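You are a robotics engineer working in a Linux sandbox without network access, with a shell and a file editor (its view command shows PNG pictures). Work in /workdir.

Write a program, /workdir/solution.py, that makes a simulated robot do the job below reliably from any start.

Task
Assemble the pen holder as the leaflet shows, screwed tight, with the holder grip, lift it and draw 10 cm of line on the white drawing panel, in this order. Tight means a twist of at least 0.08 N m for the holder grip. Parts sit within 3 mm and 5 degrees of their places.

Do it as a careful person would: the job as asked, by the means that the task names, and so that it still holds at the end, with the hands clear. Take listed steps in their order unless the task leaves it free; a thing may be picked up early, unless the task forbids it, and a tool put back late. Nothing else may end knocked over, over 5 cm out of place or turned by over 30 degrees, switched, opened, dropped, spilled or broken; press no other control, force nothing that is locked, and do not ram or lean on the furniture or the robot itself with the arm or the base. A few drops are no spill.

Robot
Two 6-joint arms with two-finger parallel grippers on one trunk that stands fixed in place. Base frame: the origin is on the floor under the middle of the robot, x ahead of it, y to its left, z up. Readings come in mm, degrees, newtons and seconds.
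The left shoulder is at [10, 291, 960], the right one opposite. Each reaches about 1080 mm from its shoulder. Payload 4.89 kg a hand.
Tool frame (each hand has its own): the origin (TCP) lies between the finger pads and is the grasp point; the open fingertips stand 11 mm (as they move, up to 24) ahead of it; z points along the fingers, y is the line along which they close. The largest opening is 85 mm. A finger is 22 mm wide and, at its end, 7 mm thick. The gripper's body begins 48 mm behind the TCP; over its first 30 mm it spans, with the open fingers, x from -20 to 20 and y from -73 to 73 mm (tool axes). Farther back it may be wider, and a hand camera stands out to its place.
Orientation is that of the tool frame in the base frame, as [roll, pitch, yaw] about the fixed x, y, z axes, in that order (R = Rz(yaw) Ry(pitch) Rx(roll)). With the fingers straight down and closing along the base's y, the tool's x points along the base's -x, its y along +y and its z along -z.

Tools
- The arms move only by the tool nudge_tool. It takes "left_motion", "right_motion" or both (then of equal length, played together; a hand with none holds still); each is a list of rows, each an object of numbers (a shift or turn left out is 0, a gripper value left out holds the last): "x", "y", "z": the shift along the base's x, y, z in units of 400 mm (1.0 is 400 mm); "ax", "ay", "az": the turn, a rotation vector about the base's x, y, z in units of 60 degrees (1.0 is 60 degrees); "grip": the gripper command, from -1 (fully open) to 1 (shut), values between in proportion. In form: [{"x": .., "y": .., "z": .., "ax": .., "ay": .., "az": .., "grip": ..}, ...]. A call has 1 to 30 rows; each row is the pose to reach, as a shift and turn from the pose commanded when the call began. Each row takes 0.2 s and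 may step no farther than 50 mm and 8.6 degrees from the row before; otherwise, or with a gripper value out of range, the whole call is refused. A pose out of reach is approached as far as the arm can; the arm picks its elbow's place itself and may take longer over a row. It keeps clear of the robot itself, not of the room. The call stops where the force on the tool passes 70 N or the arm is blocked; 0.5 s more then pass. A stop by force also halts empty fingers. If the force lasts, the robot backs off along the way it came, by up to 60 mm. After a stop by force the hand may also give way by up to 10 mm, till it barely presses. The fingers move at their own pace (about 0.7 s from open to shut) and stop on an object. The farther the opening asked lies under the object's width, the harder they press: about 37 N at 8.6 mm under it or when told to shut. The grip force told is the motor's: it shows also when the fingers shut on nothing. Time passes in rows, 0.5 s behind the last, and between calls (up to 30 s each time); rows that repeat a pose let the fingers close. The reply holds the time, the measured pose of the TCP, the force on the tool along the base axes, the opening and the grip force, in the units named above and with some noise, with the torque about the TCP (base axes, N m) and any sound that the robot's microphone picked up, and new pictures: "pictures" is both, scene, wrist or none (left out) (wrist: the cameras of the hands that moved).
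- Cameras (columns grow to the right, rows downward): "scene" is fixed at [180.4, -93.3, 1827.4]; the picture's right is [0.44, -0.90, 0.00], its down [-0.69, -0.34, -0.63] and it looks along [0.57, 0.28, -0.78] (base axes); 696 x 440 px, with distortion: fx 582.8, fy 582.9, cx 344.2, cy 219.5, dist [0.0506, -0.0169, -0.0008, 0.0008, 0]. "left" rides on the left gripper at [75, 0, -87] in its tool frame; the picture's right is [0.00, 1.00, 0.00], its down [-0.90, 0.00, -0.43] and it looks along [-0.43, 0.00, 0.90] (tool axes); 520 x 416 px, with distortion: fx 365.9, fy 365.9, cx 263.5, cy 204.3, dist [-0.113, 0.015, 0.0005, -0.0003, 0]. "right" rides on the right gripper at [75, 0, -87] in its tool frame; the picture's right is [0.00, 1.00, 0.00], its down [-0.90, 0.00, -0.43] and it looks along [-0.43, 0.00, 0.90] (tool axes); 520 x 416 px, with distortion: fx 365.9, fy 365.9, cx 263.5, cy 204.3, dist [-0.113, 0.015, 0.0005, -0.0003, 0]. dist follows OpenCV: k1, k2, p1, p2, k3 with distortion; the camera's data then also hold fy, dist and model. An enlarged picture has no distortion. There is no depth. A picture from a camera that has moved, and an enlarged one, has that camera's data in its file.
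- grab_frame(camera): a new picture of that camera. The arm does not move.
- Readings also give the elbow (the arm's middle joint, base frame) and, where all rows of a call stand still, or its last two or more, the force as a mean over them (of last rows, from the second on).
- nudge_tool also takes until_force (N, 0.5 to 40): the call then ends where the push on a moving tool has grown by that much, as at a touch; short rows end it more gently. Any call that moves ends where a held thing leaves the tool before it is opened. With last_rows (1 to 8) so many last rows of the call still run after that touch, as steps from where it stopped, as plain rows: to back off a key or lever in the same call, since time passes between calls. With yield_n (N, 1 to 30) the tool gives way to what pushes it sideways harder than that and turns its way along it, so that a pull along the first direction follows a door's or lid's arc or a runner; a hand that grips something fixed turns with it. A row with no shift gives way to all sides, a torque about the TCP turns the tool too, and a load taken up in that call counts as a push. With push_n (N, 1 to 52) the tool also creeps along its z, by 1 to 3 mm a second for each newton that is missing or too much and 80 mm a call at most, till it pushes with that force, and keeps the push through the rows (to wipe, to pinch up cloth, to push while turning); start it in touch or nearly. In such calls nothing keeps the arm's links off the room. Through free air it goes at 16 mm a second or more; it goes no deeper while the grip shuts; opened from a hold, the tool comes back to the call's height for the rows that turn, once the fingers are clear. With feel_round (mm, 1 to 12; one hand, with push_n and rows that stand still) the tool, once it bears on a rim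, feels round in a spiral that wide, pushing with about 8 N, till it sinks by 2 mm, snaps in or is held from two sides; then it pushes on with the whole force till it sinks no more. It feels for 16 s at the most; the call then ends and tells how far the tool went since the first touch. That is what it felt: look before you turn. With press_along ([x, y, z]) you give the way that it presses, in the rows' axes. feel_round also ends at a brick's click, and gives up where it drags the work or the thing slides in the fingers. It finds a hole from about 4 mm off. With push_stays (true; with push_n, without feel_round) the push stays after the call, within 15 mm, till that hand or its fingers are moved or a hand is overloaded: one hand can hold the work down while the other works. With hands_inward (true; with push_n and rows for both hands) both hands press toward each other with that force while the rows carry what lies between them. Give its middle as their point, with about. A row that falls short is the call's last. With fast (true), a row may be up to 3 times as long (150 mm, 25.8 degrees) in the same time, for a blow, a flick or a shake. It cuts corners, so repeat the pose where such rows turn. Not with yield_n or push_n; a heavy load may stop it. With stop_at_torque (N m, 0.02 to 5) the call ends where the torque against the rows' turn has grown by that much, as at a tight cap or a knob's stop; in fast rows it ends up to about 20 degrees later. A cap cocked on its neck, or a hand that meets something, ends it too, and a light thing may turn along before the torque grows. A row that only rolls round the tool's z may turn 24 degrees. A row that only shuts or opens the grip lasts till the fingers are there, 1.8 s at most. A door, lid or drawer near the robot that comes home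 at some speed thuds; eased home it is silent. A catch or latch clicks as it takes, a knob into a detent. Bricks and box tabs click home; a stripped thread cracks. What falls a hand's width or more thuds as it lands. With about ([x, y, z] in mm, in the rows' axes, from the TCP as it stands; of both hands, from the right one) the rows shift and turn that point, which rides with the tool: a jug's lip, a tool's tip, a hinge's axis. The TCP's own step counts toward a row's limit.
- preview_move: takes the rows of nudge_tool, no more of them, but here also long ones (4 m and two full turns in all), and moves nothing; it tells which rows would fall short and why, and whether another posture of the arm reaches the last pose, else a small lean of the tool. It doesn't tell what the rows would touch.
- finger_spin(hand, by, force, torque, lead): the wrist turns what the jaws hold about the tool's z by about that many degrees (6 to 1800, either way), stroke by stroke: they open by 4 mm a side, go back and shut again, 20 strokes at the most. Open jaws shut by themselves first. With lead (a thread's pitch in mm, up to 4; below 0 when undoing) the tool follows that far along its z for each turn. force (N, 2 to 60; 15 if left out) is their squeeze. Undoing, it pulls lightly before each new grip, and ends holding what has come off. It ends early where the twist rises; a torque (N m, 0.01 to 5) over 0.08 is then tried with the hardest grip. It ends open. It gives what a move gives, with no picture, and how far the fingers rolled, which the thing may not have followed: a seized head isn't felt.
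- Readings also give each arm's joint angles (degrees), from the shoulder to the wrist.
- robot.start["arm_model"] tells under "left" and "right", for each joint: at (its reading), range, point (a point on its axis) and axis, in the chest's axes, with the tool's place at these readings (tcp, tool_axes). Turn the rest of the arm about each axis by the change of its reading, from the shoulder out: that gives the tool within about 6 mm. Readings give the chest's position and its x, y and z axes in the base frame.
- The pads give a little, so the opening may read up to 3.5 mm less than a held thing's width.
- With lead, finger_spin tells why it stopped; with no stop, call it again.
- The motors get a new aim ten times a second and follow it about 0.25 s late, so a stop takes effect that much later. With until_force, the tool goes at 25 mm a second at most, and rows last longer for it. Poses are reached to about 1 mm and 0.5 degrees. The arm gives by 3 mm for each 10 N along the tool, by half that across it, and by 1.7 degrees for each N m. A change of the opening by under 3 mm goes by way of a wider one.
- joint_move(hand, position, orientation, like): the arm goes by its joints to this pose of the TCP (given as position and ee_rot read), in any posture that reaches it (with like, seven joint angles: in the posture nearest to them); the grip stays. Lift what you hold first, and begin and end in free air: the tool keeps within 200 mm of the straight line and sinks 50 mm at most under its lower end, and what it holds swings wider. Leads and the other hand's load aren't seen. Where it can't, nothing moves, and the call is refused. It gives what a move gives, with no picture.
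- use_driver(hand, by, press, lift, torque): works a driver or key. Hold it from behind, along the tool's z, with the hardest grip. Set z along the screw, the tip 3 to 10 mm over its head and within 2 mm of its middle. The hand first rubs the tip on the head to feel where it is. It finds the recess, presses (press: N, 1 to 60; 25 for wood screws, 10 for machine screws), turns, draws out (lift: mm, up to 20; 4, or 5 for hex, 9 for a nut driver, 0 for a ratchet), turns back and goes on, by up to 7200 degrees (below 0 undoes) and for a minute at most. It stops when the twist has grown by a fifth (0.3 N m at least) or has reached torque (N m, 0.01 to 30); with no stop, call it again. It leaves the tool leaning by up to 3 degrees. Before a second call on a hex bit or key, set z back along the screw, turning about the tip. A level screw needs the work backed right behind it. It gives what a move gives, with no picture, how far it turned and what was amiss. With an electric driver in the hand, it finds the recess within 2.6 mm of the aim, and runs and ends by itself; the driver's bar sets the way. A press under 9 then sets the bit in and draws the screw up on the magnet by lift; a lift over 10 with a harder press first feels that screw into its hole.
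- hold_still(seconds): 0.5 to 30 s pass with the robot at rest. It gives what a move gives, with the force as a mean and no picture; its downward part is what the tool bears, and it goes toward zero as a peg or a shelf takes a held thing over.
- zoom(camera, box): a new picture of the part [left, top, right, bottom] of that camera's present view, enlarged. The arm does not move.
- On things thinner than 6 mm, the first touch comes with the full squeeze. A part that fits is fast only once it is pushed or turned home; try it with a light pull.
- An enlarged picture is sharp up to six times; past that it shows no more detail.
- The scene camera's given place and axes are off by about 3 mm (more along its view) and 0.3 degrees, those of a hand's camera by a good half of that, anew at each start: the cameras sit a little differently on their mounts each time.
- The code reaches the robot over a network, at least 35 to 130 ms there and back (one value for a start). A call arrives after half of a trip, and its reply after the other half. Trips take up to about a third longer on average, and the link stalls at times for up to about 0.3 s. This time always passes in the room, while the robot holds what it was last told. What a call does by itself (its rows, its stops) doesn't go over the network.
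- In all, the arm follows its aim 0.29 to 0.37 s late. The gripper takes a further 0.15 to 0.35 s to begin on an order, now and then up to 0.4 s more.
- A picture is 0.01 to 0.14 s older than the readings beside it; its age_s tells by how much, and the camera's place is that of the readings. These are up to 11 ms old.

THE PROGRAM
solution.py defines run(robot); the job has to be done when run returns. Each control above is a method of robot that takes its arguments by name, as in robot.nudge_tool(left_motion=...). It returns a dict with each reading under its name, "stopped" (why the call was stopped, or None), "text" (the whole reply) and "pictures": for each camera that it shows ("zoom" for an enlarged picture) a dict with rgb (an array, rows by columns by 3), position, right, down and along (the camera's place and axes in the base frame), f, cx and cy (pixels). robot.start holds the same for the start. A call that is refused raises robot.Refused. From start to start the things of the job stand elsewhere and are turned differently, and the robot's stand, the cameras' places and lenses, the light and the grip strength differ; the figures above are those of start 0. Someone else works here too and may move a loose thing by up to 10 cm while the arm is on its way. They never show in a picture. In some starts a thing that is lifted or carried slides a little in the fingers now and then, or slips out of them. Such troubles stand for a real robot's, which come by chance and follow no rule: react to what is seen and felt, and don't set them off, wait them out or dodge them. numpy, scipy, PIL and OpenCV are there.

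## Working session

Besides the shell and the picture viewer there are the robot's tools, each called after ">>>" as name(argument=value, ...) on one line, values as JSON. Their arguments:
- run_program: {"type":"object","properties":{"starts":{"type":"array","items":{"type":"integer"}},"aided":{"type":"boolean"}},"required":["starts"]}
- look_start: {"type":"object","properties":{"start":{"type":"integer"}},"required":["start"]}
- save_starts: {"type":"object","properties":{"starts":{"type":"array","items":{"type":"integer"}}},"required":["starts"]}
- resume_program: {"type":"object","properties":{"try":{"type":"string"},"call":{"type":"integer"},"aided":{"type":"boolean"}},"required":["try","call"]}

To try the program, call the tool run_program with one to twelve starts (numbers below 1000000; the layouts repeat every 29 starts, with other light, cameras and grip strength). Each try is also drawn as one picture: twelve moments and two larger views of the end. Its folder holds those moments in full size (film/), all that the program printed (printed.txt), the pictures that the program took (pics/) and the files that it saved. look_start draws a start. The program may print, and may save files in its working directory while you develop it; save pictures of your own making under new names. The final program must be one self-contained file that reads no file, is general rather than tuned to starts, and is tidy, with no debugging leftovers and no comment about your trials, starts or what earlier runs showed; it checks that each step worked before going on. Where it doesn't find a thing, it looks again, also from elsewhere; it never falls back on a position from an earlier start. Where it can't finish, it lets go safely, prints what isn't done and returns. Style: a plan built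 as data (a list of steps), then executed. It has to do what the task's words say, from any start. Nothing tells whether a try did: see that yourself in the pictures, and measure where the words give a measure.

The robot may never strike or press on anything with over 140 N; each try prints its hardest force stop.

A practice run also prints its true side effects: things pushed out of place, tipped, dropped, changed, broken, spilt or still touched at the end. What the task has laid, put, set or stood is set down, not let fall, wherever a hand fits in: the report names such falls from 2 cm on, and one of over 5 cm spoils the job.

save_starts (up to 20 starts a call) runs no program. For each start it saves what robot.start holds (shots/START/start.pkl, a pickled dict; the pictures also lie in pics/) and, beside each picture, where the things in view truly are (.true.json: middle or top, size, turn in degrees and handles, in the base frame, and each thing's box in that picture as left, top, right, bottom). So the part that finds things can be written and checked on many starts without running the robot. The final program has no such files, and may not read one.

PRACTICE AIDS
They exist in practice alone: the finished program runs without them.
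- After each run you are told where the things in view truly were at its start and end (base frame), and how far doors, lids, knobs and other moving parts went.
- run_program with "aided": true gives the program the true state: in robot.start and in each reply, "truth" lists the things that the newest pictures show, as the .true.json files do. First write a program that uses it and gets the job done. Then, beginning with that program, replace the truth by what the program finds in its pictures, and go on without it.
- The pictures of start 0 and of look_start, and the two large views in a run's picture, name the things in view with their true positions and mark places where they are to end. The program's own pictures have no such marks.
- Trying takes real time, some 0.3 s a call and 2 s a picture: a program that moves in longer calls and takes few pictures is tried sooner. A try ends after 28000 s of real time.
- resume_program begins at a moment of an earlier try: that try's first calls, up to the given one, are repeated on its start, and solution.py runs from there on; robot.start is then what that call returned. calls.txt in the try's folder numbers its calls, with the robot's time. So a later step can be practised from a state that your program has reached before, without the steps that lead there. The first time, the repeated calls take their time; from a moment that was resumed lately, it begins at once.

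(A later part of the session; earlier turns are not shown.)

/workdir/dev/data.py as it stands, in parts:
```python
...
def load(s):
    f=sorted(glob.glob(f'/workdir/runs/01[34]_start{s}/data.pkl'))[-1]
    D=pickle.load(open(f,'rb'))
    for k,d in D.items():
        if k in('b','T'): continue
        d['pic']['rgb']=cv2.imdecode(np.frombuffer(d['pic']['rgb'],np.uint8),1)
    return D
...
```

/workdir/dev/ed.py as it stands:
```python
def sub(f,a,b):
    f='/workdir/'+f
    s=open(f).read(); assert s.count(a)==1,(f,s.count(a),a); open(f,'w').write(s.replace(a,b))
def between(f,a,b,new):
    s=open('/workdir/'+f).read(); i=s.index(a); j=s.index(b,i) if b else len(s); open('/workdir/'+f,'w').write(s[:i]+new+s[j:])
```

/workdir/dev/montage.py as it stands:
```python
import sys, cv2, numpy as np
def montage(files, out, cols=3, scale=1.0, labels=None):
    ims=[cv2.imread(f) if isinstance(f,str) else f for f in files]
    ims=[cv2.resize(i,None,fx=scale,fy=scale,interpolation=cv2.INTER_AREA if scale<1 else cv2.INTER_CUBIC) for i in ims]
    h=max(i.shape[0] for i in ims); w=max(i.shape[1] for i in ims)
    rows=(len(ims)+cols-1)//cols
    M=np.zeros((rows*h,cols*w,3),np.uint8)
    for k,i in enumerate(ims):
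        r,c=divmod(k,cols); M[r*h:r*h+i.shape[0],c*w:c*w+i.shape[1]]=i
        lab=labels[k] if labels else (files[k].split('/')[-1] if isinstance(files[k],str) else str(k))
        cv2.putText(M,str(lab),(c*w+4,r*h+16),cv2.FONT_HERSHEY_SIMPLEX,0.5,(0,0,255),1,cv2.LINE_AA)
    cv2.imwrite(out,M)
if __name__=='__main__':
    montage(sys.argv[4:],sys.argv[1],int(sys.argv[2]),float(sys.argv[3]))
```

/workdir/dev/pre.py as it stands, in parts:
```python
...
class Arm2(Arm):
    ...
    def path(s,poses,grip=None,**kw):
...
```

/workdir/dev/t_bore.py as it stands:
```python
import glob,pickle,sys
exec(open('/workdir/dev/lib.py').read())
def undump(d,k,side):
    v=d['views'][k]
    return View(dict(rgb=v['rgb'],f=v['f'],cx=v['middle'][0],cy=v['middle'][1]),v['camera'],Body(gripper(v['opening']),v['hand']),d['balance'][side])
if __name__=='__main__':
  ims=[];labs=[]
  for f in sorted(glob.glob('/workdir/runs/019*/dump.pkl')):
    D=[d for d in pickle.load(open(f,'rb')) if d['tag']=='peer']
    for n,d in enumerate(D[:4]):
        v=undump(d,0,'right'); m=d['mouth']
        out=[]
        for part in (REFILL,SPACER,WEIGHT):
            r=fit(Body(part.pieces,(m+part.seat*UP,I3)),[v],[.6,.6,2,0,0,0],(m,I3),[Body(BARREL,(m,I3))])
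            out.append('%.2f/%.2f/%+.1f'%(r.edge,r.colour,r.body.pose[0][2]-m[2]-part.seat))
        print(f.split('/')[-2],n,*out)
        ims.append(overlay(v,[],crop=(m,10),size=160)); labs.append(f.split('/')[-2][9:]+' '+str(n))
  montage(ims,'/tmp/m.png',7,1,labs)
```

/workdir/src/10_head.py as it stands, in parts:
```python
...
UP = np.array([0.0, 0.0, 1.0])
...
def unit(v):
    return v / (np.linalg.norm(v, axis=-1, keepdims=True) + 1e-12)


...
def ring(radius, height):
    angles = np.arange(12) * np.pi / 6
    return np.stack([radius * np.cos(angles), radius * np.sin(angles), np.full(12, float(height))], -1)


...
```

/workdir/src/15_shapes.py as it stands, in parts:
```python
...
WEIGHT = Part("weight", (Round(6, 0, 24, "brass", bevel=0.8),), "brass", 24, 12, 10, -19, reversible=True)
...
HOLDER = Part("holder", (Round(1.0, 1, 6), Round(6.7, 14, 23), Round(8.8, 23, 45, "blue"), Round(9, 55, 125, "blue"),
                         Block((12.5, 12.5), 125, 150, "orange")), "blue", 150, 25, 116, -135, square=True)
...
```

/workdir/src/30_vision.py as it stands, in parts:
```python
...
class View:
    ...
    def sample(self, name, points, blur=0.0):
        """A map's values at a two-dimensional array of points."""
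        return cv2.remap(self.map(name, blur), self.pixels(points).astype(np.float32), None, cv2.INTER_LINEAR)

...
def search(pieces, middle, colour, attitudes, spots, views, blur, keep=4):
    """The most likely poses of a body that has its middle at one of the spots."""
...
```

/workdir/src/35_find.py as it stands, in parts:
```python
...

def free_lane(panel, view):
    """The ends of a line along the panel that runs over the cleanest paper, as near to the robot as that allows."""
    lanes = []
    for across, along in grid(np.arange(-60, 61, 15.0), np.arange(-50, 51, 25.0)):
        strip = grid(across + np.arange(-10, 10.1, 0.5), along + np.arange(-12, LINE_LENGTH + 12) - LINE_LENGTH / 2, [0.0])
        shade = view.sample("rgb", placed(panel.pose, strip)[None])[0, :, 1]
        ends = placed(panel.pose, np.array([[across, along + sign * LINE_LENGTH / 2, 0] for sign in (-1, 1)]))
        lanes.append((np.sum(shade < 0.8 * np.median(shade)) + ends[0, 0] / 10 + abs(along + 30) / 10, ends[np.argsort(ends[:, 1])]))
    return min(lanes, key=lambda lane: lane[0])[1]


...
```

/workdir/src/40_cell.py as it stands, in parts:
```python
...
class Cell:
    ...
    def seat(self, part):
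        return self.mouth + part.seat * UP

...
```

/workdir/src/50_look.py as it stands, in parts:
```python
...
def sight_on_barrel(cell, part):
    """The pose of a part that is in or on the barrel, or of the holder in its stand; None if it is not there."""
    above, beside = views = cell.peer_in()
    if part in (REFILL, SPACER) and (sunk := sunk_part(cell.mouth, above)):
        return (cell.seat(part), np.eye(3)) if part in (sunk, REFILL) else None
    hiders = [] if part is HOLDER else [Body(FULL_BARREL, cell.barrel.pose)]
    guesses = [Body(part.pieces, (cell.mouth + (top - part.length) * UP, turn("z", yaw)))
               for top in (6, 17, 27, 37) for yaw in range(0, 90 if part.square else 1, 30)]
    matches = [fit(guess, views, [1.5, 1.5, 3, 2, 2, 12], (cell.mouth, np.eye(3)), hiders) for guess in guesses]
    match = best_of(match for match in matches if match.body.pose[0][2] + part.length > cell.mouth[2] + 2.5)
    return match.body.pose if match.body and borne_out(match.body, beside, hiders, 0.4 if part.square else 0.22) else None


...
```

```bash
cd /workdir; cat > /tmp/t_pr.py <<'EOF'
exec(open('/workdir/dev/t_bore.py').read().split("if __name__")[0])
def prof(mouth, view):
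    heights, aside = np.arange(1, 30, 0.5), np.arange(-4.5, 4.6, 0.5)
    across = unit(np.cross(UP, mouth - view.camera[0]))
    tint = view.sample('brass', mouth + heights[:, None, None] * UP + aside[:, None] * across).mean(1)
    k=np.argmax(np.cumsum(tint - 0.3))
    return heights[k], tint[1:6].mean(), tint[16:].max(), tint[16:26].mean()
for f in sorted(glob.glob(f'/workdir/runs/0[12]*/dump.pkl')):
    out=[]
    try: D=pickle.load(open(f,'rb'))
    except Exception: continue
    for d in [d for d in D if isinstance(d,dict) and d.get('tag')=='peer']:
        T={t['name']:t for t in d['truth'] or []}
        on=lambda n: n in T and np.hypot(*(np.array(T[n]['centre'])-d['mouth'])[:2])<5
        if on('holder grip') or 'spacer' in d['waiting'] or 'grip' not in d['waiting']: continue
        vs=[undump(d,0,'right'),undump(d,1,'left')]
        top=vs[0].sample('brass',d['mouth']+np.array([ring(1,5),ring(3.5,5)])).mean()
        h=np.median(vs[0].sample('rgb',d['mouth']+np.array([ring(3.5,5)]))[0],0)
        out.append(f"[{'IN' if on('brass weight') else 'out'} top {top:.2f} h %.1f low %.2f hi %.2f %.2f]"%prof(d['mouth'],vs[1]))
    if out: print(f.split('/')[-2],*out[:3],flush=True)
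EOF
python3 /tmp/t_pr.py
```

```text
019_start1 [IN top 0.88 h 5.0 low 1.00 hi 0.00 0.00]
019_start12 [IN top 1.00 h 5.5 low 1.00 hi 0.00 0.00]
020_start11 [IN top 0.70 h 5.0 low 1.00 hi 0.00 0.00]
020_start16 [IN top 1.00 h 5.5 low 1.00 hi 0.00 0.00] [IN top 1.00 h 5.5 low 1.00 hi 0.00 0.00] [IN top 1.00 h 5.0 low 1.00 hi 0.00 0.00]
020_start5 [IN top 0.00 h 5.0 low 1.00 hi 0.00 0.00] [IN top 0.00 h 5.0 low 1.00 hi 0.00 0.00] [IN top 0.00 h 5.0 low 1.00 hi 0.00 0.00]
021_start0 [IN top 1.00 h 5.0 low 1.00 hi 0.00 0.00]
021_start1 [IN top 0.75 h 5.0 low 1.00 hi 0.00 0.00]
021_start10 [IN top 1.00 h 5.5 low 1.00 hi 0.00 0.00]
021_start16 [IN top 1.00 h 5.0 low 1.00 hi 0.00 0.00]
021_start2 [IN top 0.37 h 4.5 low 0.99 hi 0.00 0.00]
021_start27 [IN top 1.00 h 5.0 low 1.00 hi 0.00 0.00]
021_start3 [IN top 1.00 h 5.0 low 1.00 hi 0.00 0.00]
021_start4 [IN top 1.00 h 5.0 low 1.00 hi 0.00 0.00]
021_start5 [IN top 0.02 h 5.0 low 0.99 hi 0.00 0.00]
021_start6 [IN top 1.00 h 5.0 low 0.94 hi 0.00 0.00]
021_start8 [IN top 1.00 h 4.5 low 1.00 hi 0.00 0.00]
021_start9 [IN top 1.00 h 5.0 low 1.00 hi 0.00 0.00]
022_start10 [IN top 1.00 h 5.5 low 1.00 hi 0.00 0.00]
022_start16 [IN top 1.00 h 5.0 low 1.00 hi 0.00 0.00]
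022_start27 [IN top 1.00 h 5.0 low 1.00 hi 0.00 0.00]
022_start4 [IN top 1.00 h 5.0 low 0.99 hi 0.00 0.00]
024_start69 [IN top 1.00 h 5.5 low 1.00 hi 0.00 0.00]
024_start70 [IN top 0.25 h 5.0 low 0.97 hi 0.00 0.00] [IN top 0.27 h 5.0 low 0.99 hi 0.00 0.00]
024_start71 [IN top 0.89 h 4.5 low 0.99 hi 0.00 0.00]
024_start72 [IN top 1.00 h 4.5 low 0.98 hi 0.00 0.00]
024_start75 [IN top 1.00 h 5.0 low 1.00 hi 0.00 0.00]
024_start76 [IN top 0.29 h 4.5 low 0.97 hi 0.00 0.00]
024_start78 [IN top 0.69 h 5.0 low 1.00 hi 0.00 0.00]
024_start80 [IN top 0.81 h 4.5 low 0.98 hi 0.00 0.00]
024_start81 [IN top 1.00 h 5.0 low 1.00 hi 0.00 0.00]
026_start65 [IN top 1.00 h 4.5 low 0.95 hi 0.00 0.00]
026_start69 [IN top 1.00 h 5.5 low 1.00 hi 0.00 0.00]
026_start73 [IN top 1.00 h 5.0 low 1.00 hi 0.00 0.00]
026_start77 [IN top 1.00 h 5.5 low 1.00 hi 0.00 0.00]
026_start79 [IN top 0.92 h 4.5 low 0.99 hi 0.00 0.00]
026_start82 [IN top 1.00 h 5.0 low 1.00 hi 0.00 0.00]
026_start83 [IN top 0.89 h 4.5 low 0.99 hi 0.00 0.00]
026_start84 [IN top 1.00 h 5.0 low 1.00 hi 0.00 0.00]
026_start86 [IN top 0.63 h 5.0 low 1.00 hi 0.00 0.00]
027_start40 [out top 0.00 h 1.0 low 0.00 hi 0.00 0.00] [IN top 0.71 h 5.0 low 1.00 hi 0.00 0.00]
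027_start41 [IN top 1.00 h 4.5 low 0.98 hi 0.00 0.00]
027_start42 [IN top 1.00 h 5.0 low 1.00 hi 0.00 0.00] [IN top 1.00 h 5.0 low 1.00 hi 0.00 0.00]
027_start43 [IN top 1.00 h 4.5 low 0.99 hi 0.00 0.00]
028_start44 [IN top 0.99 h 5.0 low 0.97 hi 0.00 0.00] [IN top 1.00 h 5.5 low 0.99 hi 0.00 0.00]
028_start45 [IN top 1.00 h 5.0 low 1.00 hi 0.00 0.00] [out top 0.00 h 1.0 low 0.00 hi 0.00 0.00] [out top 0.00 h 1.0 low 0.00 hi 0.00 0.00]
028_start46 [IN top 0.82 h 5.5 low 1.00 hi 0.00 0.00]
028_start47 [out top 0.00 h 1.0 low 0.00 hi 0.00 0.00] [out top 0.00 h 1.0 low 0.00 hi 0.00 0.00] [out top 0.00 h 1.0 low 0.00 hi 0.00 0.00]
028_start48 [IN top 1.00 h 5.5 low 1.00 hi 0.00 0.00]
028_start49 [IN top 0.17 h 5.0 low 1.00 hi 0.00 0.00]
028_start50 [out top 0.00 h 1.0 low 0.00 hi 0.00 0.00] [IN top 1.00 h 5.0 low 0.99 hi 0.00 0.00] [IN top 1.00 h 4.5 low 0.98 hi 0.00 0.00]
028_start51 [IN top 0.95 h 4.5 low 1.00 hi 0.00 0.00] [IN top 0.50 h 4.5 low 1.00 hi 0.00 0.00]
```

```bash
cd /workdir; cat > /tmp/e.py <<'EOF'
import sys; sys.path.insert(0,'/workdir/dev')
from ed import *
sub('src/35_find.py','def free_lane(','''def proud_length(part, mouth, view):
    """How far a part's colour reaches up from the barrel's mouth in a view from the side."""
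    heights, aside = np.arange(0.5, 40, 0.5), np.arange(-4.5, 4.6, 0.5)
    across = unit(np.cross(UP, mouth - view.camera[0]))
    tint = view.sample(part.colour, mouth + heights[:, None, None] * UP + aside[:, None] * across).mean(1)
    return heights[np.argmax(np.cumsum(tint - 0.3))]


def free_lane(''')
sub('src/50_look.py','''    hiders = [] if part is HOLDER''','''    if part is WEIGHT and abs(proud_length(part, cell.mouth, beside) - part.length - part.seat) < 2.2:
        return cell.seat(part), np.eye(3)
    hiders = [] if part is HOLDER''')
EOF
python3 /tmp/e.py; grep -h " route " runs/02[4-8]*/log.txt | awk '{print $3,$6,$8,$11}' | sort -k3 -n | awk '$3<-4' | head -70; grep -c " route " runs/02[4-8]*/log.txt | tr '\n' ' '; grep "follow.*False None" runs/02[6-8]*/log.txt | cut -c1-160
```

```text
right 461.41 -70.12 5.72
right -42.1 -42.1 43.35
right 353.48 -27.74 127.64
right -15.84 -15.84 -8.36
right 116.82 -6.07 31.15
right 231.12 -4.73 25.44
right 251.0 -4.58 25.6
right 230.73 -4.57 25.64
right 159.24 -4.45 127.64
runs/024_start69/log.txt:3 runs/024_start70/log.txt:0 runs/024_start71/log.txt:0 runs/024_start72/log.txt:0 runs/024_start75/log.txt:0 runs/024_start76/log.txt:0 runs/024_start78/log.txt:0 runs/024_start80/log.txt:0 runs/024_start81/log.txt:0 runs/026_start65/log.txt:0 runs/026_start69/log.txt:1 runs/026_start73/log.txt:0 runs/026_start77/log.txt:0 runs/026_start79/log.txt:0 runs/026_start82/log.txt:0 runs/026_start83/log.txt:0 runs/026_start84/log.txt:0 runs/026_start86/log.txt:0 runs/027_start40/log.txt:2 runs/027_start41/log.txt:0 runs/027_start42/log.txt:0 runs/027_start43/log.txt:1 runs/028_start44/log.txt:0 runs/028_start45/log.txt:0 runs/028_start46/log.txt:1 runs/028_start47/log.txt:0 runs/028_start48/log.txt:0 runs/028_start49/log.txt:0 runs/028_start50/log.txt:6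 runs/028_start51/log.txt:0 runs/028_start50/log.txt:453   follow right False None short by [-32.09, 16.08, -13.14] F [-0.4, -0.1, 0.5] T [0.02, -0.05, 0.03] w 85.3 {}
```

```bash
cd /workdir; echo == 45; awk '/FORCED DROP/{f=1} f' runs/028_start45/log.txt | grep -v "settled\|twist" | grep "FORCED\|located\|grasp\|hold \|seated\|set down\|RAISE\|mouth\|barrel \|board\|route\|park" | cut -c1-200 | head -90
```

```text
== 45
63 FORCED DROP refill [787.78, 3.26, 1044.2]
66 RAISE forced drop
80 park both
89   fit sight_on_barrel e 0.37 c 0.18 moved [-2.05, -1.27, -0.39] tilt 0.68
89 seated refill None true ([789.0, 2.0, 955.0], 0)
94 board [766.5, -36.72, 901.54] 0.69 0.92
111 located refill [788.87, 2.27, 954.89] axis [0.0, 0.0, 1.0] true ([789.0, 2.0, 955.0], 0)
111 grasp refill right cost 4.23 at [776.87, -6.07, 1011.49] z [0.58, 0.4, -0.71] tilt 45.0 True heading 45.18 margin 23.17 open 21.0
129   fit sight_mouth e 0.81 c 0.54 moved [0.03, 0.3, -0.53] tilt 0.0
129   fit sight_mouth e 0.8 c 0.04 moved [-0.2, -0.18, 0.0] tilt 0.0
129   fit sight_mouth e 0.81 c 0.86 moved [0.33, 0.18, 0.77] tilt 0.0
129 mouth True [839.67, 129.81, 1035.01]
129   hold fits [0.71, 0.71]
129 hold refill foot [807.62, 99.98, 1046.27] centre [807.52, 99.48, 1096.27] tilt 0.58 true ([808.0, 100.0, 1097.0], 0)
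148 seated refill (np.float64(0.0), np.float64(0.0), np.float64(0.0)) true ([840.0, 130.0, 951.0], 0)
153 board [766.52, -37.06, 901.01] 0.69 0.95
168 located spacer [679.08, -12.03, 885.31] axis [0.47, 0.88, 0.0] true ([679.0, -12.0, 886.0], 90)
168 grasp spacer right cost 1000.0
173 grasp spacer right cost 1000.0
181 grasp spacer right cost 64.18 at [674.43, -13.89, 904.86] z [0.0, 0.0, -1.0] tilt 90.0 True heading None margin 110.07 open 27.53
181 grasp spacer left cost 64.18 at [674.43, -13.89, 904.86] z [0.0, 0.0, -1.0] tilt 90.0 False heading None margin 135.11 open 27.53
218 set down {'refill': [840.0, 130.0, 1035.0], 'spacer': [622.0, 89.0, 886.0]}
244 located spacer [625.51, 92.8, 884.98] axis [0.72, 0.69, 0.0] true ([626.0, 92.0, 886.0], 90)
244 grasp spacer right cost 44.88 at [613.39, 81.16, 905.28] z [0.51, 0.49, -0.71] tilt 45.0 True heading 45.19 margin 54.14 open 21.0
276   fit sight_mouth e 0.8 c 0.65 moved [0.4, -0.04, 0.32] tilt 0.0
276   fit sight_mouth e 0.77 c 0.19 moved [-0.03, 0.01, 0.0] tilt 0.0
276   fit sight_mouth e 0.79 c 0.85 moved [0.06, -0.05, 0.58] tilt 0.0
276 mouth True [840.04, 129.78, 1035.33]
276   hold fits [0.7, 0.71, 0.71, 0.7, 0.71, 0.71]
276 hold spacer foot [816.92, 105.33, 1049.5] centre [816.77, 105.22, 1057.5] tilt 1.36 true ([817.0, 105.0, 1058.0], 1)
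290 seated spacer (np.float64(0.0), np.float64(0.0), np.float64(0.0)) true ([840.0, 129.0, 1009.0], 0)
295 board [766.35, -36.97, 901.33] 0.7 0.96
300 located weight [819.62, -27.39, 913.59] axis [0.0, 0.0, 1.0] true ([820.0, -27.0, 914.0], 0)
300 grasp weight right cost 1.06 at [808.67, -33.75, 935.96] z [0.5, 0.29, -0.82] tilt 35.0 True heading 45.18 margin 19.48 open 21.0
318   fit sight_mouth e 0.86 c 0.74 moved [0.23, -0.04, -0.01] tilt 0.0
318   fit sight_mouth e 0.89 c 0.3 moved [0.01, 0.0, 0.0] tilt 0.0
318   fit sight_mouth e 0.79 c 0.85 moved [-0.05, -0.17, 0.59] tilt 0.0
318 mouth True [840.27, 129.74, 1035.32]
318   hold fits [0.74, 0.62, 0.74, 0.64, 0.64, 0.62]
318 hold weight foot [819.67, 106.27, 1048.77] centre [819.67, 106.23, 1060.77] tilt 0.19 true ([819.0, 106.0, 1061.0], 0)
333   fit sight_on_barrel e 0.32 c 0.68 moved [0.16, -0.12, -0.02] tilt 1.38
333 seated weight (np.float64(0.6), np.float64(1.4), np.float64(-17.5)) true ([840.0, 130.0, 1029.0], 0)
338 board [766.34, -37.12, 901.32] 0.7 0.96
343 located grip [744.25, -76.63, 913.96] axis [0.0, 0.0, 1.0] true ([744.0, -76.0, 914.0], 0)
343 grasp grip right cost 16.53 at [740.86, -64.79, 932.77] z [0.16, -0.55, -0.82] tilt 35.0 True heading 45.17 margin 62.49 open 34.0
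374   fit sight_mouth e 0.8 c 0.67 moved [-0.13, 0.08, -0.04] tilt 0.0
374   fit sight_mouth e 0.83 c 0.05 moved [-0.02, 0.01, 0.0] tilt 0.0
374   fit sight_mouth e 0.7 c 0.86 moved [0.05, -0.06, 0.53] tilt 0.0
374 mouth True [840.12, 129.83, 1035.28]
374   hold fits [0.76, 0.76, 0.76, 0.76, 0.76, 0.76]
374 hold grip foot [818.86, 106.89, 1047.33] centre [819.0, 106.77, 1059.83] tilt 0.85 true ([819.0, 107.0, 1060.0], 1)
386   fit sight_mouth e 0.25 c 0.44 moved [-3.41, -6.48, 1.03] tilt 0.0
386 mouth False [840.12, 129.83, 1035.28]
395 barrel [841.21, 124.11, 1040.14] 0.23 0.65
400 barrel [838.85, 120.79, 1037.14] 0.28 0.59
407 barrel [838.75, 123.46, 1038.89] 0.24 0.64
407 RAISE the barrel and the parts board are not to be seen
423 set down {'refill': [840.0, 130.0, 1035.0], 'spacer': [840.0, 130.0, 1035.0], 'weight': [840.0, 130.0, 1035.0], 'grip': [625.0, 90.0, 901.0]}
428 park both
437   fit sight_on_barrel e 0.2 c 0.0 moved [0.05, 0.15, -0.05] tilt 3.51
437 seated grip None true ([629.0, 83.0, 892.0], 0)
450 located grip [628.54, 83.06, 892.1] axis [0.0, 0.0, 1.0] true ([629.0, 83.0, 892.0], 0)
450 grasp grip right cost 6.31 at [634.69, 72.38, 910.92] z [-0.29, 0.5, -0.82] tilt 35.0 True heading 45.18 margin 61.93 open 34.0
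472   fit sight_mouth e 0.28 c 0.45 moved [-3.36, -8.18, 1.57] tilt 0.0
472 mouth False [840.12, 129.83, 1035.28]
481 barrel [843.07, 126.04, 1037.34] 0.28 0.62
486 barrel [837.66, 121.17, 1042.76] 0.24 0.68
492 barrel [838.82, 123.42, 1040.3] 0.24 0.62
492 RAISE the barrel and the parts board are not to be seen
509 set down {'refill': [840.0, 130.0, 1035.0], 'spacer': [840.0, 130.0, 1035.0], 'weight': [840.0, 130.0, 1035.0], 'grip': [626.0, 90.0, 892.0]}
515 park both
523   fit sight_on_barrel e 0.29 c 0.0 moved [-0.35, 0.45, 0.1] tilt 2.36
523 seated grip None true ([626.0, 90.0, 892.0], 0)
536 located grip [625.84, 90.41, 892.29] axis [0.0, 0.0, 1.0] true ([626.0, 90.0, 892.0], 0)
536 grasp grip right cost 6.3 at [632.08, 79.79, 911.1] z [-0.29, 0.49, -0.82] tilt 35.0 True heading 45.18 margin 61.88 open 34.0
562   fit sight_mouth e 0.25 c 0.45 moved [-3.51, -7.7, 2.61] tilt 0.0
562 mouth False [840.12, 129.83, 1035.28]
570 barrel [842.49, 129.48, 1035.17] 0.46 0.79
570 board [766.43, -38.36, 901.17] 0.66 0.91
594   fit sight_mouth e 0.75 c 0.66 moved [-2.54, 0.71, 0.71] tilt 0.0
594   fit sight_mouth e 0.69 c 0.02 moved [-0.26, -0.31, 0.0] tilt 0.0
594   fit sight_mouth e 0.73 c 0.86 moved [0.3, 0.3, 0.01] tilt 0.0
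594 mouth True [839.69, 129.89, 1035.88]
594   hold fits [0.75, 0.75, 0.75, 0.75, 0.75, 0.75]
594 hold grip foot [824.07, 108.98, 1044.36] centre [823.86, 108.89, 1056.85] tilt 1.04 true ([824.0, 109.0, 1057.0], 2)
608   fit sight_on_barrel e 0.83 c 0.95 moved [0.54, -0.46, -0.06] tilt 0.16
608 seated grip (np.float64(-0.2), np.float64(0.2), np.float64(45.0)) true ([840.0, 130.0, 1043.0], 0)
834   fit sight_on_barrel e 0.81 c 0.96 moved [0.45, -0.4, -0.08] tilt 0.35
834 seated holder (np.float64(0.1), np.float64(0.4), np.float64(43.1)) true ([840.0, 130.0, 975.0], 0)
847 grasp holder left cost 10.9 at [833.23, 137.01, 1042.69] z [0.29, -0.3, -0.91] tilt 25.0 False heading 0.34 margin 63.94 open 34.0
```

```bash
cd /workdir; awk '$1>=370 && $1<=410' runs/028_start45/log.txt | cut -c1-330; awk '$1>=555 && $1<=610' runs/028_start45/log.txt | grep -v "fit " | cut -c1-330; awk '$2>=372 && $2<=402 && $4=="zoom"' runs/028_start45/calls.txt; ls runs/028_start45/pics | wc -l;  ls runs/028_start45/pics | sed -n '1,400p' | grep png | tr '\n' ' ' | cut -c1-2500
```

```text
374   fit sight_mouth e 0.8 c 0.67 moved [-0.13, 0.08, -0.04] tilt 0.0
374   fit sight_mouth e 0.83 c 0.05 moved [-0.02, 0.01, 0.0] tilt 0.0
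374   fit sight_mouth e 0.7 c 0.86 moved [0.05, -0.06, 0.53] tilt 0.0
374 mouth True [840.12, 129.83, 1035.28]
374   hold fits [0.76, 0.76, 0.76, 0.76, 0.76, 0.76]
374 hold grip foot [818.86, 106.89, 1047.33] centre [819.0, 106.77, 1059.83] tilt 0.85 true ([819.0, 107.0, 1060.0], 1)
379   settled [0.11, -0.28, 0.36]
380   follow right False stopped in row 5 (right hand): the force on the tool changed by as much as was asked; the commanded pose now lies on the row's line, as far along as the tool got short by [-0.08, 0.86, -5.57] F [0.3, -0.7, -1.9] T [-0.16, 0.0, -0.01] w 25.3 {'until_force': 5}
383   settled [0.36, 0.25, 0.16]
384   follow right False stopped in row 5 (right hand): the force on the tool changed by as much as was asked; the commanded pose now lies on the row's line, as far along as the tool got short by [0.04, 0.45, -9.13] F [0.0, -0.5, -0.5] T [-0.05, -0.02, 0.03] w 25.3 {'until_force': 5}
386   fit sight_mouth e 0.25 c 0.44 moved [-3.41, -6.48, 1.03] tilt 0.0
386 mouth False [840.12, 129.83, 1035.28]
395 barrel [841.21, 124.11, 1040.14] 0.23 0.65
400 barrel [838.85, 120.79, 1037.14] 0.28 0.59
407 barrel [838.75, 123.46, 1038.89] 0.24 0.64
407 RAISE the barrel and the parts board are not to be seen
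562 mouth False [840.12, 129.83, 1035.28]
570 barrel [842.49, 129.48, 1035.17] 0.46 0.79
570 board [766.43, -38.36, 901.17] 0.66 0.91
570 panel [901.84, 376.21, 884.17] 0.71 0.89
594 mouth True [839.69, 129.89, 1035.88]
594   hold fits [0.75, 0.75, 0.75, 0.75, 0.75, 0.75]
594 hold grip foot [824.07, 108.98, 1044.36] centre [823.86, 108.89, 1056.85] tilt 1.04 true ([824.0, 109.0, 1057.0], 2)
600   settled [0.19, 0.02, -0.0]
601   follow right False stopped in row 5 (right hand): the force on the tool changed by as much as was asked; the commanded pose now lies on the row's line, as far along as the tool got short by [-0.58, 1.45, -3.93] F [0.0, 0.7, 0.9] T [0.02, 0.06, 0.02] w 24.9 {'until_force': 5}
608 seated grip (np.float64(-0.2), np.float64(0.2), np.float64(45.0)) true ([840.0, 130.0, 1043.0], 0)
608 SNAP call 305 step 5
183 374.3 s zoom
184 374.3 s zoom
194 386.6 s zoom
195 386.6 s zoom
198 395.1 s zoom
199 395.2 s zoom
202 400.5 s zoom
203 400.6 s zoom
234
000_left.png 000_right.png 000_scene.png 002_zoom.png 004_zoom.png 005_zoom.png 006_zoom.png 011_zoom.png 012_zoom.png 014_zoom.png 016_zoom.png 018_zoom.png 021_zoom.png 024_zoom.png 047_zoom.png 048_zoom.png 050_zoom.png 053_zoom.png 054_zoom.png 057_zoom.png 060_zoom.png 072_zoom.png 073_zoom.png 087_zoom.png 088_zoom.png 091_zoom.png 093_zoom.png 094_zoom.png 097_zoom.png 103_zoom.png 121_zoom.png 123_zoom.png 124_zoom.png 127_zoom.png 129_zoom.png 145_zoom.png 146_zoom.png 157_zoom.png 158_zoom.png 160_zoom.png 162_zoom.png 163_zoom.png 165_zoom.png 168_zoom.png 177_zoom.png 178_zoom.png 191_zoom.png 192_zoom.png 194_zoom.png 197_zoom.png 198_zoom.png 200_zoom.png 203_zoom.png 215_zoom.png 216_zoom.png 227_zoom.png 228_zoom.png 231_zoom.png 232_zoom.png 236_zoom.png 237_zoom.png 240_zoom.png 241_zoom.png 252_zoom.png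 253_zoom.png 257_zoom.png 259_zoom.png 260_zoom.png 262_zoom.png 264_zoom.png 275_zoom.png 276_zoom.png 279_zoom.png 280_zoom.png 283_zoom.png 284_zoom.png 287_zoom.png 288_zoom.png 300_zoom.png 301_zoom.png 304_zoom.png 306_zoom.png 307_zoom.png 309_zoom.png 311_zoom.png 325_zoom.png 326_zoom.png 329_zoom.png 330_zoom.png 334_zoom.png 335_zoom.png 345_zoom.png 346_zoom.png 472_zoom.png 473_zoom.png 475_zoom.png 479_zoom.png 489_zoom.png 506_zoom.png 507_zoom.png 511_zoom.png 513_zoom.png 514_zoom.png 516_zoom.png 518_zoom.png 529_zoom.png 530_zoom.png 544_zoom.png 545_zoom.png 548_zoom.png 551_zoom.png 552_zoom.png 555_zoom.png 564_zoom.png 565_zoom.png 577_zoom.png 578_zoom.png 
```

```bash
cd /workdir/runs/028_start45/pics; python3 /workdir/dev/montage.py /tmp/m1.png 3 0.8 215_zoom.png 216_zoom.png 227_zoom.png 228_zoom.png 231_zoom.png 232_zoom.png 252_zoom.png 253_zoom.png 334_zoom.png
```

```text
(no output)
```

View /tmp/m1.png

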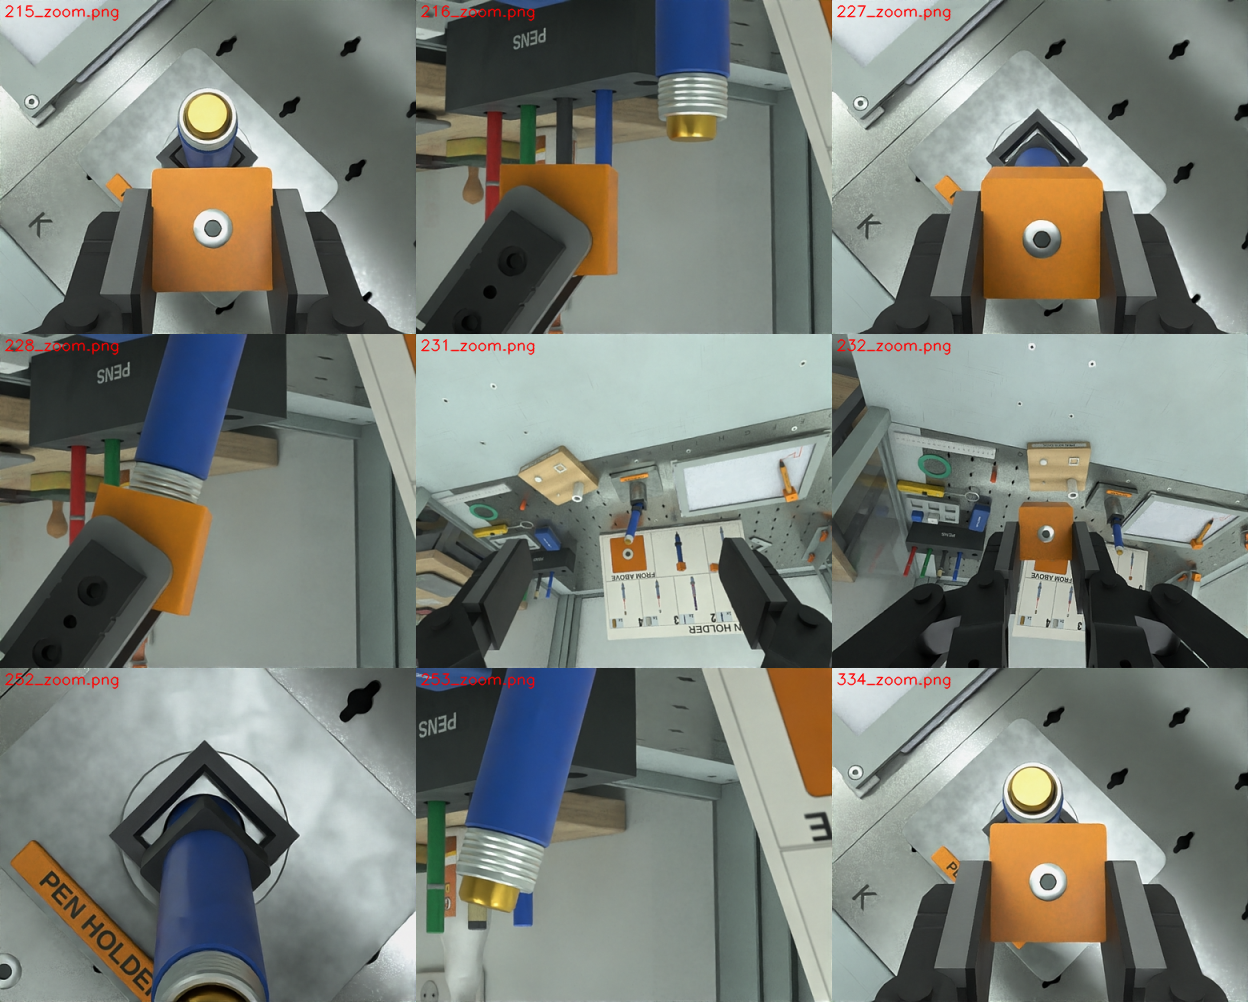

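```bash
cd /workdir; cat > /tmp/st.py <<'EOF'
import glob,re,json,sys,numpy as np
for d in sorted(glob.glob('/workdir/runs/02[124678]_*')):
    L=open(d+'/log.txt').read().splitlines(); part=None; out={}
    for l in L:
        if m:=re.search(r'hold (\w+) foot (\[.*?\]) centre (\[.*?\]) tilt ([\d.]+) true \((\[.*?\])',l):
            part=m[1]; e=np.subtract(json.loads(m[3]),json.loads(m[5]))
            out.setdefault(part,[]).append('ez%+.1f'%e[2])
        if "'until_force': 5" in l and part:
            m=re.search(r'follow right (\w+).*short by (\[.*?\]) F (\[.*?\]) T (\[.*?\])',l)
            s=json.loads(m[2]); F=json.loads(m[3])
            out[part].append(('%.1f(%.1f)'%(s[2],np.hypot(*s[:2]))) if m[1]=='False' or part=='grip' else 'ok')
    print(d.split('/')[-1],' | '.join(p+' '+' '.join(v) for p,v in out.items() if p=='grip' or (p!='holder' and any('(' in x for x in v))))
EOF
python3 /tmp/st.py
```

```text
021_start0 grip ez-0.3 -1.9(1.1)
021_start1 grip ez+0.7 -1.3(0.3)
021_start10 grip ez+0.4 -7.0(0.2) -7.6(0.7) ez-0.1 -6.2(0.8) -7.3(1.4) -1.4(0.7)
021_start16 grip ez+0.6 -2.1(0.4)
021_start2 grip ez-0.8 -1.3(0.4)
021_start27 spacer ez-0.5 ez-0.9 -7.6(0.4) -7.9(0.6) ez-1.7 ez-0.5 -8.4(0.8) -9.3(0.5) -9.1(1.2) ez-1.6 -8.1(1.1) -9.2(0.3) -9.3(1.0) ez-0.5 ok | grip ez-1.0 -1.5(1.1)
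021_start3 refill ez+0.6 -59.3(1.0) -58.2(1.1) ez+1.2 ok | grip ez+0.1 -1.5(0.9)
021_start4 grip ez-0.2 -0.9(0.1)
021_start5 grip ez-0.4 -2.0(0.1)
021_start6 grip ez-0.1 -2.0(0.4)
021_start8 grip ez-0.2 -6.0(0.8) -2.3(0.3)
021_start9 grip ez+0.2 -0.8(0.2)
022_start10 grip ez-0.2 -2.2(0.4)
022_start16 grip ez-0.1 -2.4(1.3)
022_start27 grip ez-0.6 -1.4(0.7)
022_start4 grip ez+0.2 -1.9(0.2)
024_start69 grip ez-1.1 -2.0(1.1)
024_start70 grip ez+0.0 -0.9(0.9)
024_start71 grip ez+0.3 -2.4(0.4)
024_start72 refill ez+0.4 -57.0(0.2) ok | grip ez+0.4 -6.4(0.4) -6.9(0.9) ez+0.8 -6.2(0.3) -6.9(1.7) -6.8(1.2) ez+0.3 -7.1(1.0) -7.0(0.4) -1.6(0.6)
024_start75 grip ez+0.7 -2.5(1.1)
024_start76 grip ez-0.6 -1.4(0.6)
024_start78 grip ez-0.7 -7.7(0.8) -2.0(0.9)
024_start80 grip ez-0.5 -7.2(0.9) -2.1(0.5)
024_start81 grip ez-0.2 -2.3(1.0)
026_start65 grip ez-0.1 -3.0(0.5)
026_start69 grip ez-0.4 -1.4(1.1)
026_start73 grip ez+0.0 -7.5(0.3) -2.2(0.6)
026_start77 grip ez+0.2 -6.5(0.0) -1.3(0.4)
026_start79 grip ez-0.4 -1.1(0.3)
026_start82 grip ez-0.2 -1.4(0.4)
026_start83 grip ez-0.5 -1.5(0.6)
026_start84 grip ez+0.4 -6.8(0.5) -1.1(0.3)
026_start86 grip ez-0.0 -7.1(0.6) -1.2(0.6)
027_start40 grip ez-0.2 -1.8(0.9)
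027_start41 grip ez+0.5 -7.5(1.3) -1.8(0.1)
027_start42 grip ez+0.4 -2.4(0.8)
027_start43 grip ez-0.4 -8.1(1.1) -2.0(0.5)
028_start44 refill ez+0.3 -57.8(0.4) -58.4(1.4) ez+0.5 ok | grip ez+0.3 -0.9(0.5)
028_start45 grip ez-0.2 -5.6(0.9) -9.1(0.5) ez-0.2 -3.9(1.6)
028_start46 grip ez-0.6 -3.1(0.7)
028_start47 grip ez+0.7 -2.8(2.0)
028_start48 grip ez-0.2 -1.9(0.5)
028_start49 grip ez-0.6 -2.0(1.1)
028_start50 
028_start51 grip ez+0.4 -1.8(0.3)
```

```bash
cd /workdir
for r in 024_start72 021_start10 028_start45 021_start27 028_start44; do echo $r; grep "until_force': 5" runs/$r/log.txt | grep False | awk '{print $1}' | while read t; do awk -v t=$t '$2>=t-0.6 && $2<=t+0.6' runs/$r/calls.txt | tr '\n' ';'; done; echo; done
cat > solution.py <<'EOF'
import numpy as np
def run(robot):
    s = robot.start
    def show(r):
        print(r["right_position"], r["right_ee_rot"], r["right_wrist_force"], r["right_wrist_torque"], r["time"], r.get("stopped"))
    show(s)
    r = robot.nudge_tool(right_motion=[{}] * 3, push_n=8, feel_round=2, press_along=[0, 0, -1], pictures="wrist")
    show(r); print(r["text"][-700:])
    print([(t["name"], t["centre"], t["tilt"]) for t in r["truth"] if "holder" in t["name"] or "stand" in t["name"]])
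    robot.grab_frame(camera="left")
    r = robot.nudge_tool(right_motion=[{"grip": 0.2}]); show(r)
    r = robot.nudge_tool(right_motion=[{"z": 0.05}, {"z": 0.1}], pictures="wrist"); show(r)
    print([(t["name"], t["centre"], t["tilt"]) for t in r["truth"] if "holder" in t["name"] or "stand" in t["name"]])
EOF
```

```text
024_start72
33 70.1 s nudge_tool;136 220.9 s nudge_tool;141 226.8 s nudge_tool;152 239.2 s nudge_tool;156 244.2 s nudge_tool;164 253.8 s nudge_tool;173 263.8 s nudge_tool;181 273.4 s nudge_tool;184 277.5 s nudge_tool;
021_start10
130 210.1 s nudge_tool;134 215.1 s nudge_tool;142 223.6 s nudge_tool;148 230.8 s nudge_tool;
028_start45
188 380.4 s nudge_tool;191 384.1 s nudge_tool;299 601.4 s nudge_tool;
021_start27
71 149.6 s nudge_tool;79 158.6 s nudge_tool;93 171.9 s nudge_tool;101 180.9 s nudge_tool;105 185.6 s nudge_tool;112 192.6 s nudge_tool;120 201.5 s nudge_tool;121 202.6 s nudge_tool;124 206.3 s nudge_tool;228 389.3 s nudge_tool;
028_start44
34 71.5 s nudge_tool;39 78.7 s nudge_tool;
```

>>> resume_program(try="024_start72", call=141, aided=true)

```text
start 72: the program ran to its end; ended at 247 s after 4 calls; force stops 0; side effects: none; picture: runs/029_start72/film.png
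truly, at the start (base frame, mm): felt refill middle [833.0, -125.0, 955.0], turned -118.0 degrees; spacer middle [804.0, -182.0, 910.0], turned -118.0 degrees; brass weight middle [807.0, -90.0, 914.0], turned -151.0 degrees; holder grip middle [747.0, -152.0, 914.0], turned -118.0 degrees; white drawing panel middle [848.0, 268.0, 884.0], turned -90.0 degrees
truly, at the end (base frame, mm): holder grip middle [795.0, 37.0, 1043.0], turned -143.0 degrees; white drawing panel middle [848.0, 268.0, 884.0], turned -90.0 degrees; holder barrel middle [790.0, 30.0, 975.0], turned -90.0 degrees; assembly stand middle [790.0, 30.0, 917.0], turned -90.0 degrees; pen holder parts board middle [790.0, -139.0, 912.0], turned -118.0 degrees; drawing frame middle [850.0, 275.0, 883.0], turned -90.0 degrees; leaflet middle [1122.0, 4.0, 1013.0], turned -91.0 degrees; pen cap middle [780.0, -273.0, 893.0], turned -70.0 degrees; pen middle [859.0, 367.0, 894.0], turned 107.0 degrees; wavy front clamp lever middle [740.0, 465.0, 894.0], turned to -0.0 degrees (shut 0.0, open 90.0); wavy contour stand middle [769.0, 496.0, 1019.0], turned -135.0 degrees; board eraser middle [950.0, -292.0, 894.0], turned -6.0 degrees; wavy rear clamp lever middle [790.0, 515.0, 894.0], turned to -0.0 degrees (shut 0.0, open 90.0); main switch middle [406.0, -20.0, 785.0], turned to 90.0 degrees (shut 0.0, open 90.0)
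truly, parts that move: wavy front clamp lever turns from 0 (shut) to 90 (open) degrees: -0 at the start, -0 to -0 on the way, -0 at the end; wavy rear clamp lever turns from 0 (shut) to 90 (open) degrees: -0 at the start, -0 to -0 on the way, -0 at the end; main switch turns from 0 (shut) to 90 (open) degrees: 90 at the start, 90 to 90 on the way, 90 at the end; wand switch slides from 0 (shut) to 8 (open) mm: 0 at the start, 0 to 0 on the way, 0 at the end; light knob turns from 0 (shut) to 90 (open) degrees: 90 at the start, 90 to 90 on the way, 90 at the end
[783.9, 27.5, 1067.4] [179.5, -14.8, 41.9] [0.0, -0.6, 0.3] [-0.01, -0.01, 0.0] 226.8 stopped in row 5 (right hand): the force on the tool changed by as much as was asked; the commanded pose now lies on the row's line, as far along as the tool got
[784.3, 25.8, 1067.6] [179.2, -15.3, 41.4] [-1.7, 1.2, 8.2] [0.0, 0.05, 0.0] 244.1 None
_width: 85.4
left_gripper_force: 0.0
left_joint angles: [-0.1, 14.4, 0.0, 109.7, 169.0, 51.4, -31.9]
left_elbow: [168.7, 411.5, 1370.7]
right_position: [784.3, 25.8, 1067.6]
right_ee_rot: [179.2, -15.3, 41.4]
right_wrist_force: [-1.7, 1.2, 8.2]
right_mean force: [-0.16, -0.28, 7.8]
right_wrist_torque: [0.0, 0.05, 0.0]
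right_grip_width: 25.5
right_gripper_force: 43.0
right_joint angles: [21.2, 42.5, 0.0, 47.2, 104.3, 85.5, 160.5]
right_elbow: [326.1, -308.8, 1274.8]
right joints allow a turn about the tool's z of: [10.0, -330.0]
the right tool went since the first touch: [0.6, -1.6, 0.1]
chest position: [-0.2, -0.1, 960.1]
chest axes: [[1.0, 0.0, 0.0003], [0.0, 1.0, 0.0], [-0.0003, 0.0, 1.0]]
[('holder grip', [790.0, 31.0, 1049.0], 1), ('holder barrel', [790.0, 30.0, 975.0], 1), ('assembly stand', [790.0, 30.0, 917.0], 0), ('pen holder parts board', [790.0, -139.0, 912.0], 0), ('wavy contour stand', [769.0, 496.0, 1019.0], 0)]
[784.1, 25.9, 1067.7] [179.3, -15.2, 41.3] [-0.3, 0.1, 0.2] [0.02, -0.04, 0.0] 246.0 None
[783.5, 25.3, 1102.0] [179.3, -14.8, 41.8] [-0.6, -1.5, 0.5] [-0.04, 0.0, 0.03] 247.1 None
[('holder grip', [795.0, 37.0, 1043.0], 38), ('holder barrel', [790.0, 30.0, 975.0], 0), ('assembly stand', [790.0, 30.0, 917.0], 0), ('pen holder parts board', [790.0, -139.0, 912.0], 0), ('wavy contour stand', [769.0, 496.0, 1019.0], 0)]
```

>>> resume_program(try="028_start45", call=188, aided=true)

```text
start 45: the program ran to its end; ended at 401 s after 4 calls; force stops 0; side effects: none; picture: runs/030_start45/film.png
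truly, at the start (base frame, mm): felt refill middle [789.0, 2.0, 955.0], turned -74.0 degrees; spacer middle [679.0, -12.0, 886.0], turned -27.0 degrees; brass weight middle [820.0, -27.0, 914.0], turned 83.0 degrees; holder grip middle [745.0, -76.0, 914.0], turned -74.0 degrees; white drawing panel middle [898.0, 368.0, 884.0], turned -90.0 degrees
truly, at the end (base frame, mm): holder grip middle [840.0, 130.0, 1043.0], turned 44.0 degrees; white drawing panel middle [898.0, 368.0, 884.0], turned -90.0 degrees; holder barrel middle [840.0, 130.0, 975.0], turned -90.0 degrees; assembly stand middle [840.0, 130.0, 917.0], turned -90.0 degrees; pen holder parts board middle [766.0, -37.0, 912.0], turned -74.0 degrees; drawing frame middle [900.0, 375.0, 883.0], turned -90.0 degrees; leaflet middle [1148.0, 163.0, 1013.0], turned -94.0 degrees; pen cap middle [830.0, -173.0, 893.0], turned -70.0 degrees; pen middle [909.0, 467.0, 894.0], turned 107.0 degrees; board eraser middle [1000.0, -192.0, 894.0], turned -6.0 degrees; wavy contour stand middle [819.0, 596.0, 1019.0], turned -135.0 degrees; wavy rear clamp lever middle [840.0, 615.0, 894.0], turned to -0.0 degrees (shut 0.0, open 90.0)
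truly, parts that move: wavy front clamp lever turns from 0 (shut) to 90 (open) degrees: -0 at the start, -0 to -0 on the way, -0 at the end; main switch turns from 0 (shut) to 90 (open) degrees: 90 at the start, 90 to 90 on the way, 90 at the end; wavy rear clamp lever turns from 0 (shut) to 90 (open) degrees: -0 at the start, -0 to -0 on the way, -0 at the end; light knob turns from 0 (shut) to 90 (open) degrees: 90 at the start, 90 to 90 on the way, 90 at the end; wand switch slides from 0 (shut) to 8 (open) mm: 0 at the start, 0 to 0 on the way, 0 at the end; reset button slides from 0 (shut) to 4 (open) mm: -0 at the start, -0 to -0 on the way, -0 at the end; emergency stop slides from 0 (shut) to 8 (open) mm: 0 at the start, 0 to 0 on the way, 0 at the end
[830.3, 121.2, 1064.6] [179.3, -35.8, 45.2] [0.5, -1.8, -1.6] [-0.15, 0.01, -0.06] 380.4 stopped in row 5 (right hand): the force on the tool changed by as much as was asked; the commanded pose now lies on the row's line, as far along as the tool got
[831.3, 121.7, 1060.2] [179.4, -35.8, 44.3] [-2.4, -3.5, 6.9] [-0.26, 0.12, 0.01] 398.1 None
.1
left_gripper_force: 0.0
left_joint angles: [-9.3, 15.8, 0.0, 106.9, 164.3, 47.6, -37.2]
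left_elbow: [177.8, 432.1, 1368.5]
right_position: [831.3, 121.7, 1060.2]
right_ee_rot: [179.4, -35.8, 44.3]
right_wrist_force: [-2.4, -3.5, 6.9]
right_mean force: [0.0, -1.15, 7.6]
right_wrist_torque: [-0.26, 0.12, 0.01]
right_grip_width: 24.6
right_gripper_force: 38.2
right_joint angles: [24.0, 48.7, 0.0, 47.3, 130.3, 78.8, 163.4]
right_elbow: [350.4, -282.8, 1241.4]
right joints allow a turn about the tool's z of: [10.0, -330.0]
the right tool went since the first touch: [0.9, 0.8, -0.1]
chest position: [-0.2, -0.1, 960.0]
chest axes: [[1.0, 0.0, 0.0003], [0.0, 1.0, 0.0001], [-0.0003, -0.0001, 1.0]]
[('holder grip', [840.0, 130.0, 1043.0], 0), ('holder barrel', [840.0, 130.0, 975.0], 0), ('assembly stand', [840.0, 130.0, 917.0], 0), ('pen holder parts board', [766.0, -37.0, 912.0], 0), ('wavy contour stand', [819.0, 596.0, 1019.0], 0)]
[831.1, 121.8, 1060.2] [179.3, -35.8, 44.4] [0.3, -0.1, -0.3] [-0.01, -0.02, 0.0] 399.9 None
[832.7, 122.9, 1094.2] [179.3, -35.8, 45.3] [0.6, -0.3, -0.4] [0.01, -0.02, 0.0] 401.0 None
[('holder grip', [840.0, 130.0, 1043.0], 0), ('holder barrel', [840.0, 130.0, 975.0], 0), ('assembly stand', [840.0, 130.0, 917.0], 0), ('pen holder parts board', [766.0, -37.0, 912.0], 0), ('wavy contour stand', [819.0, 596.0, 1019.0], 0)]
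```

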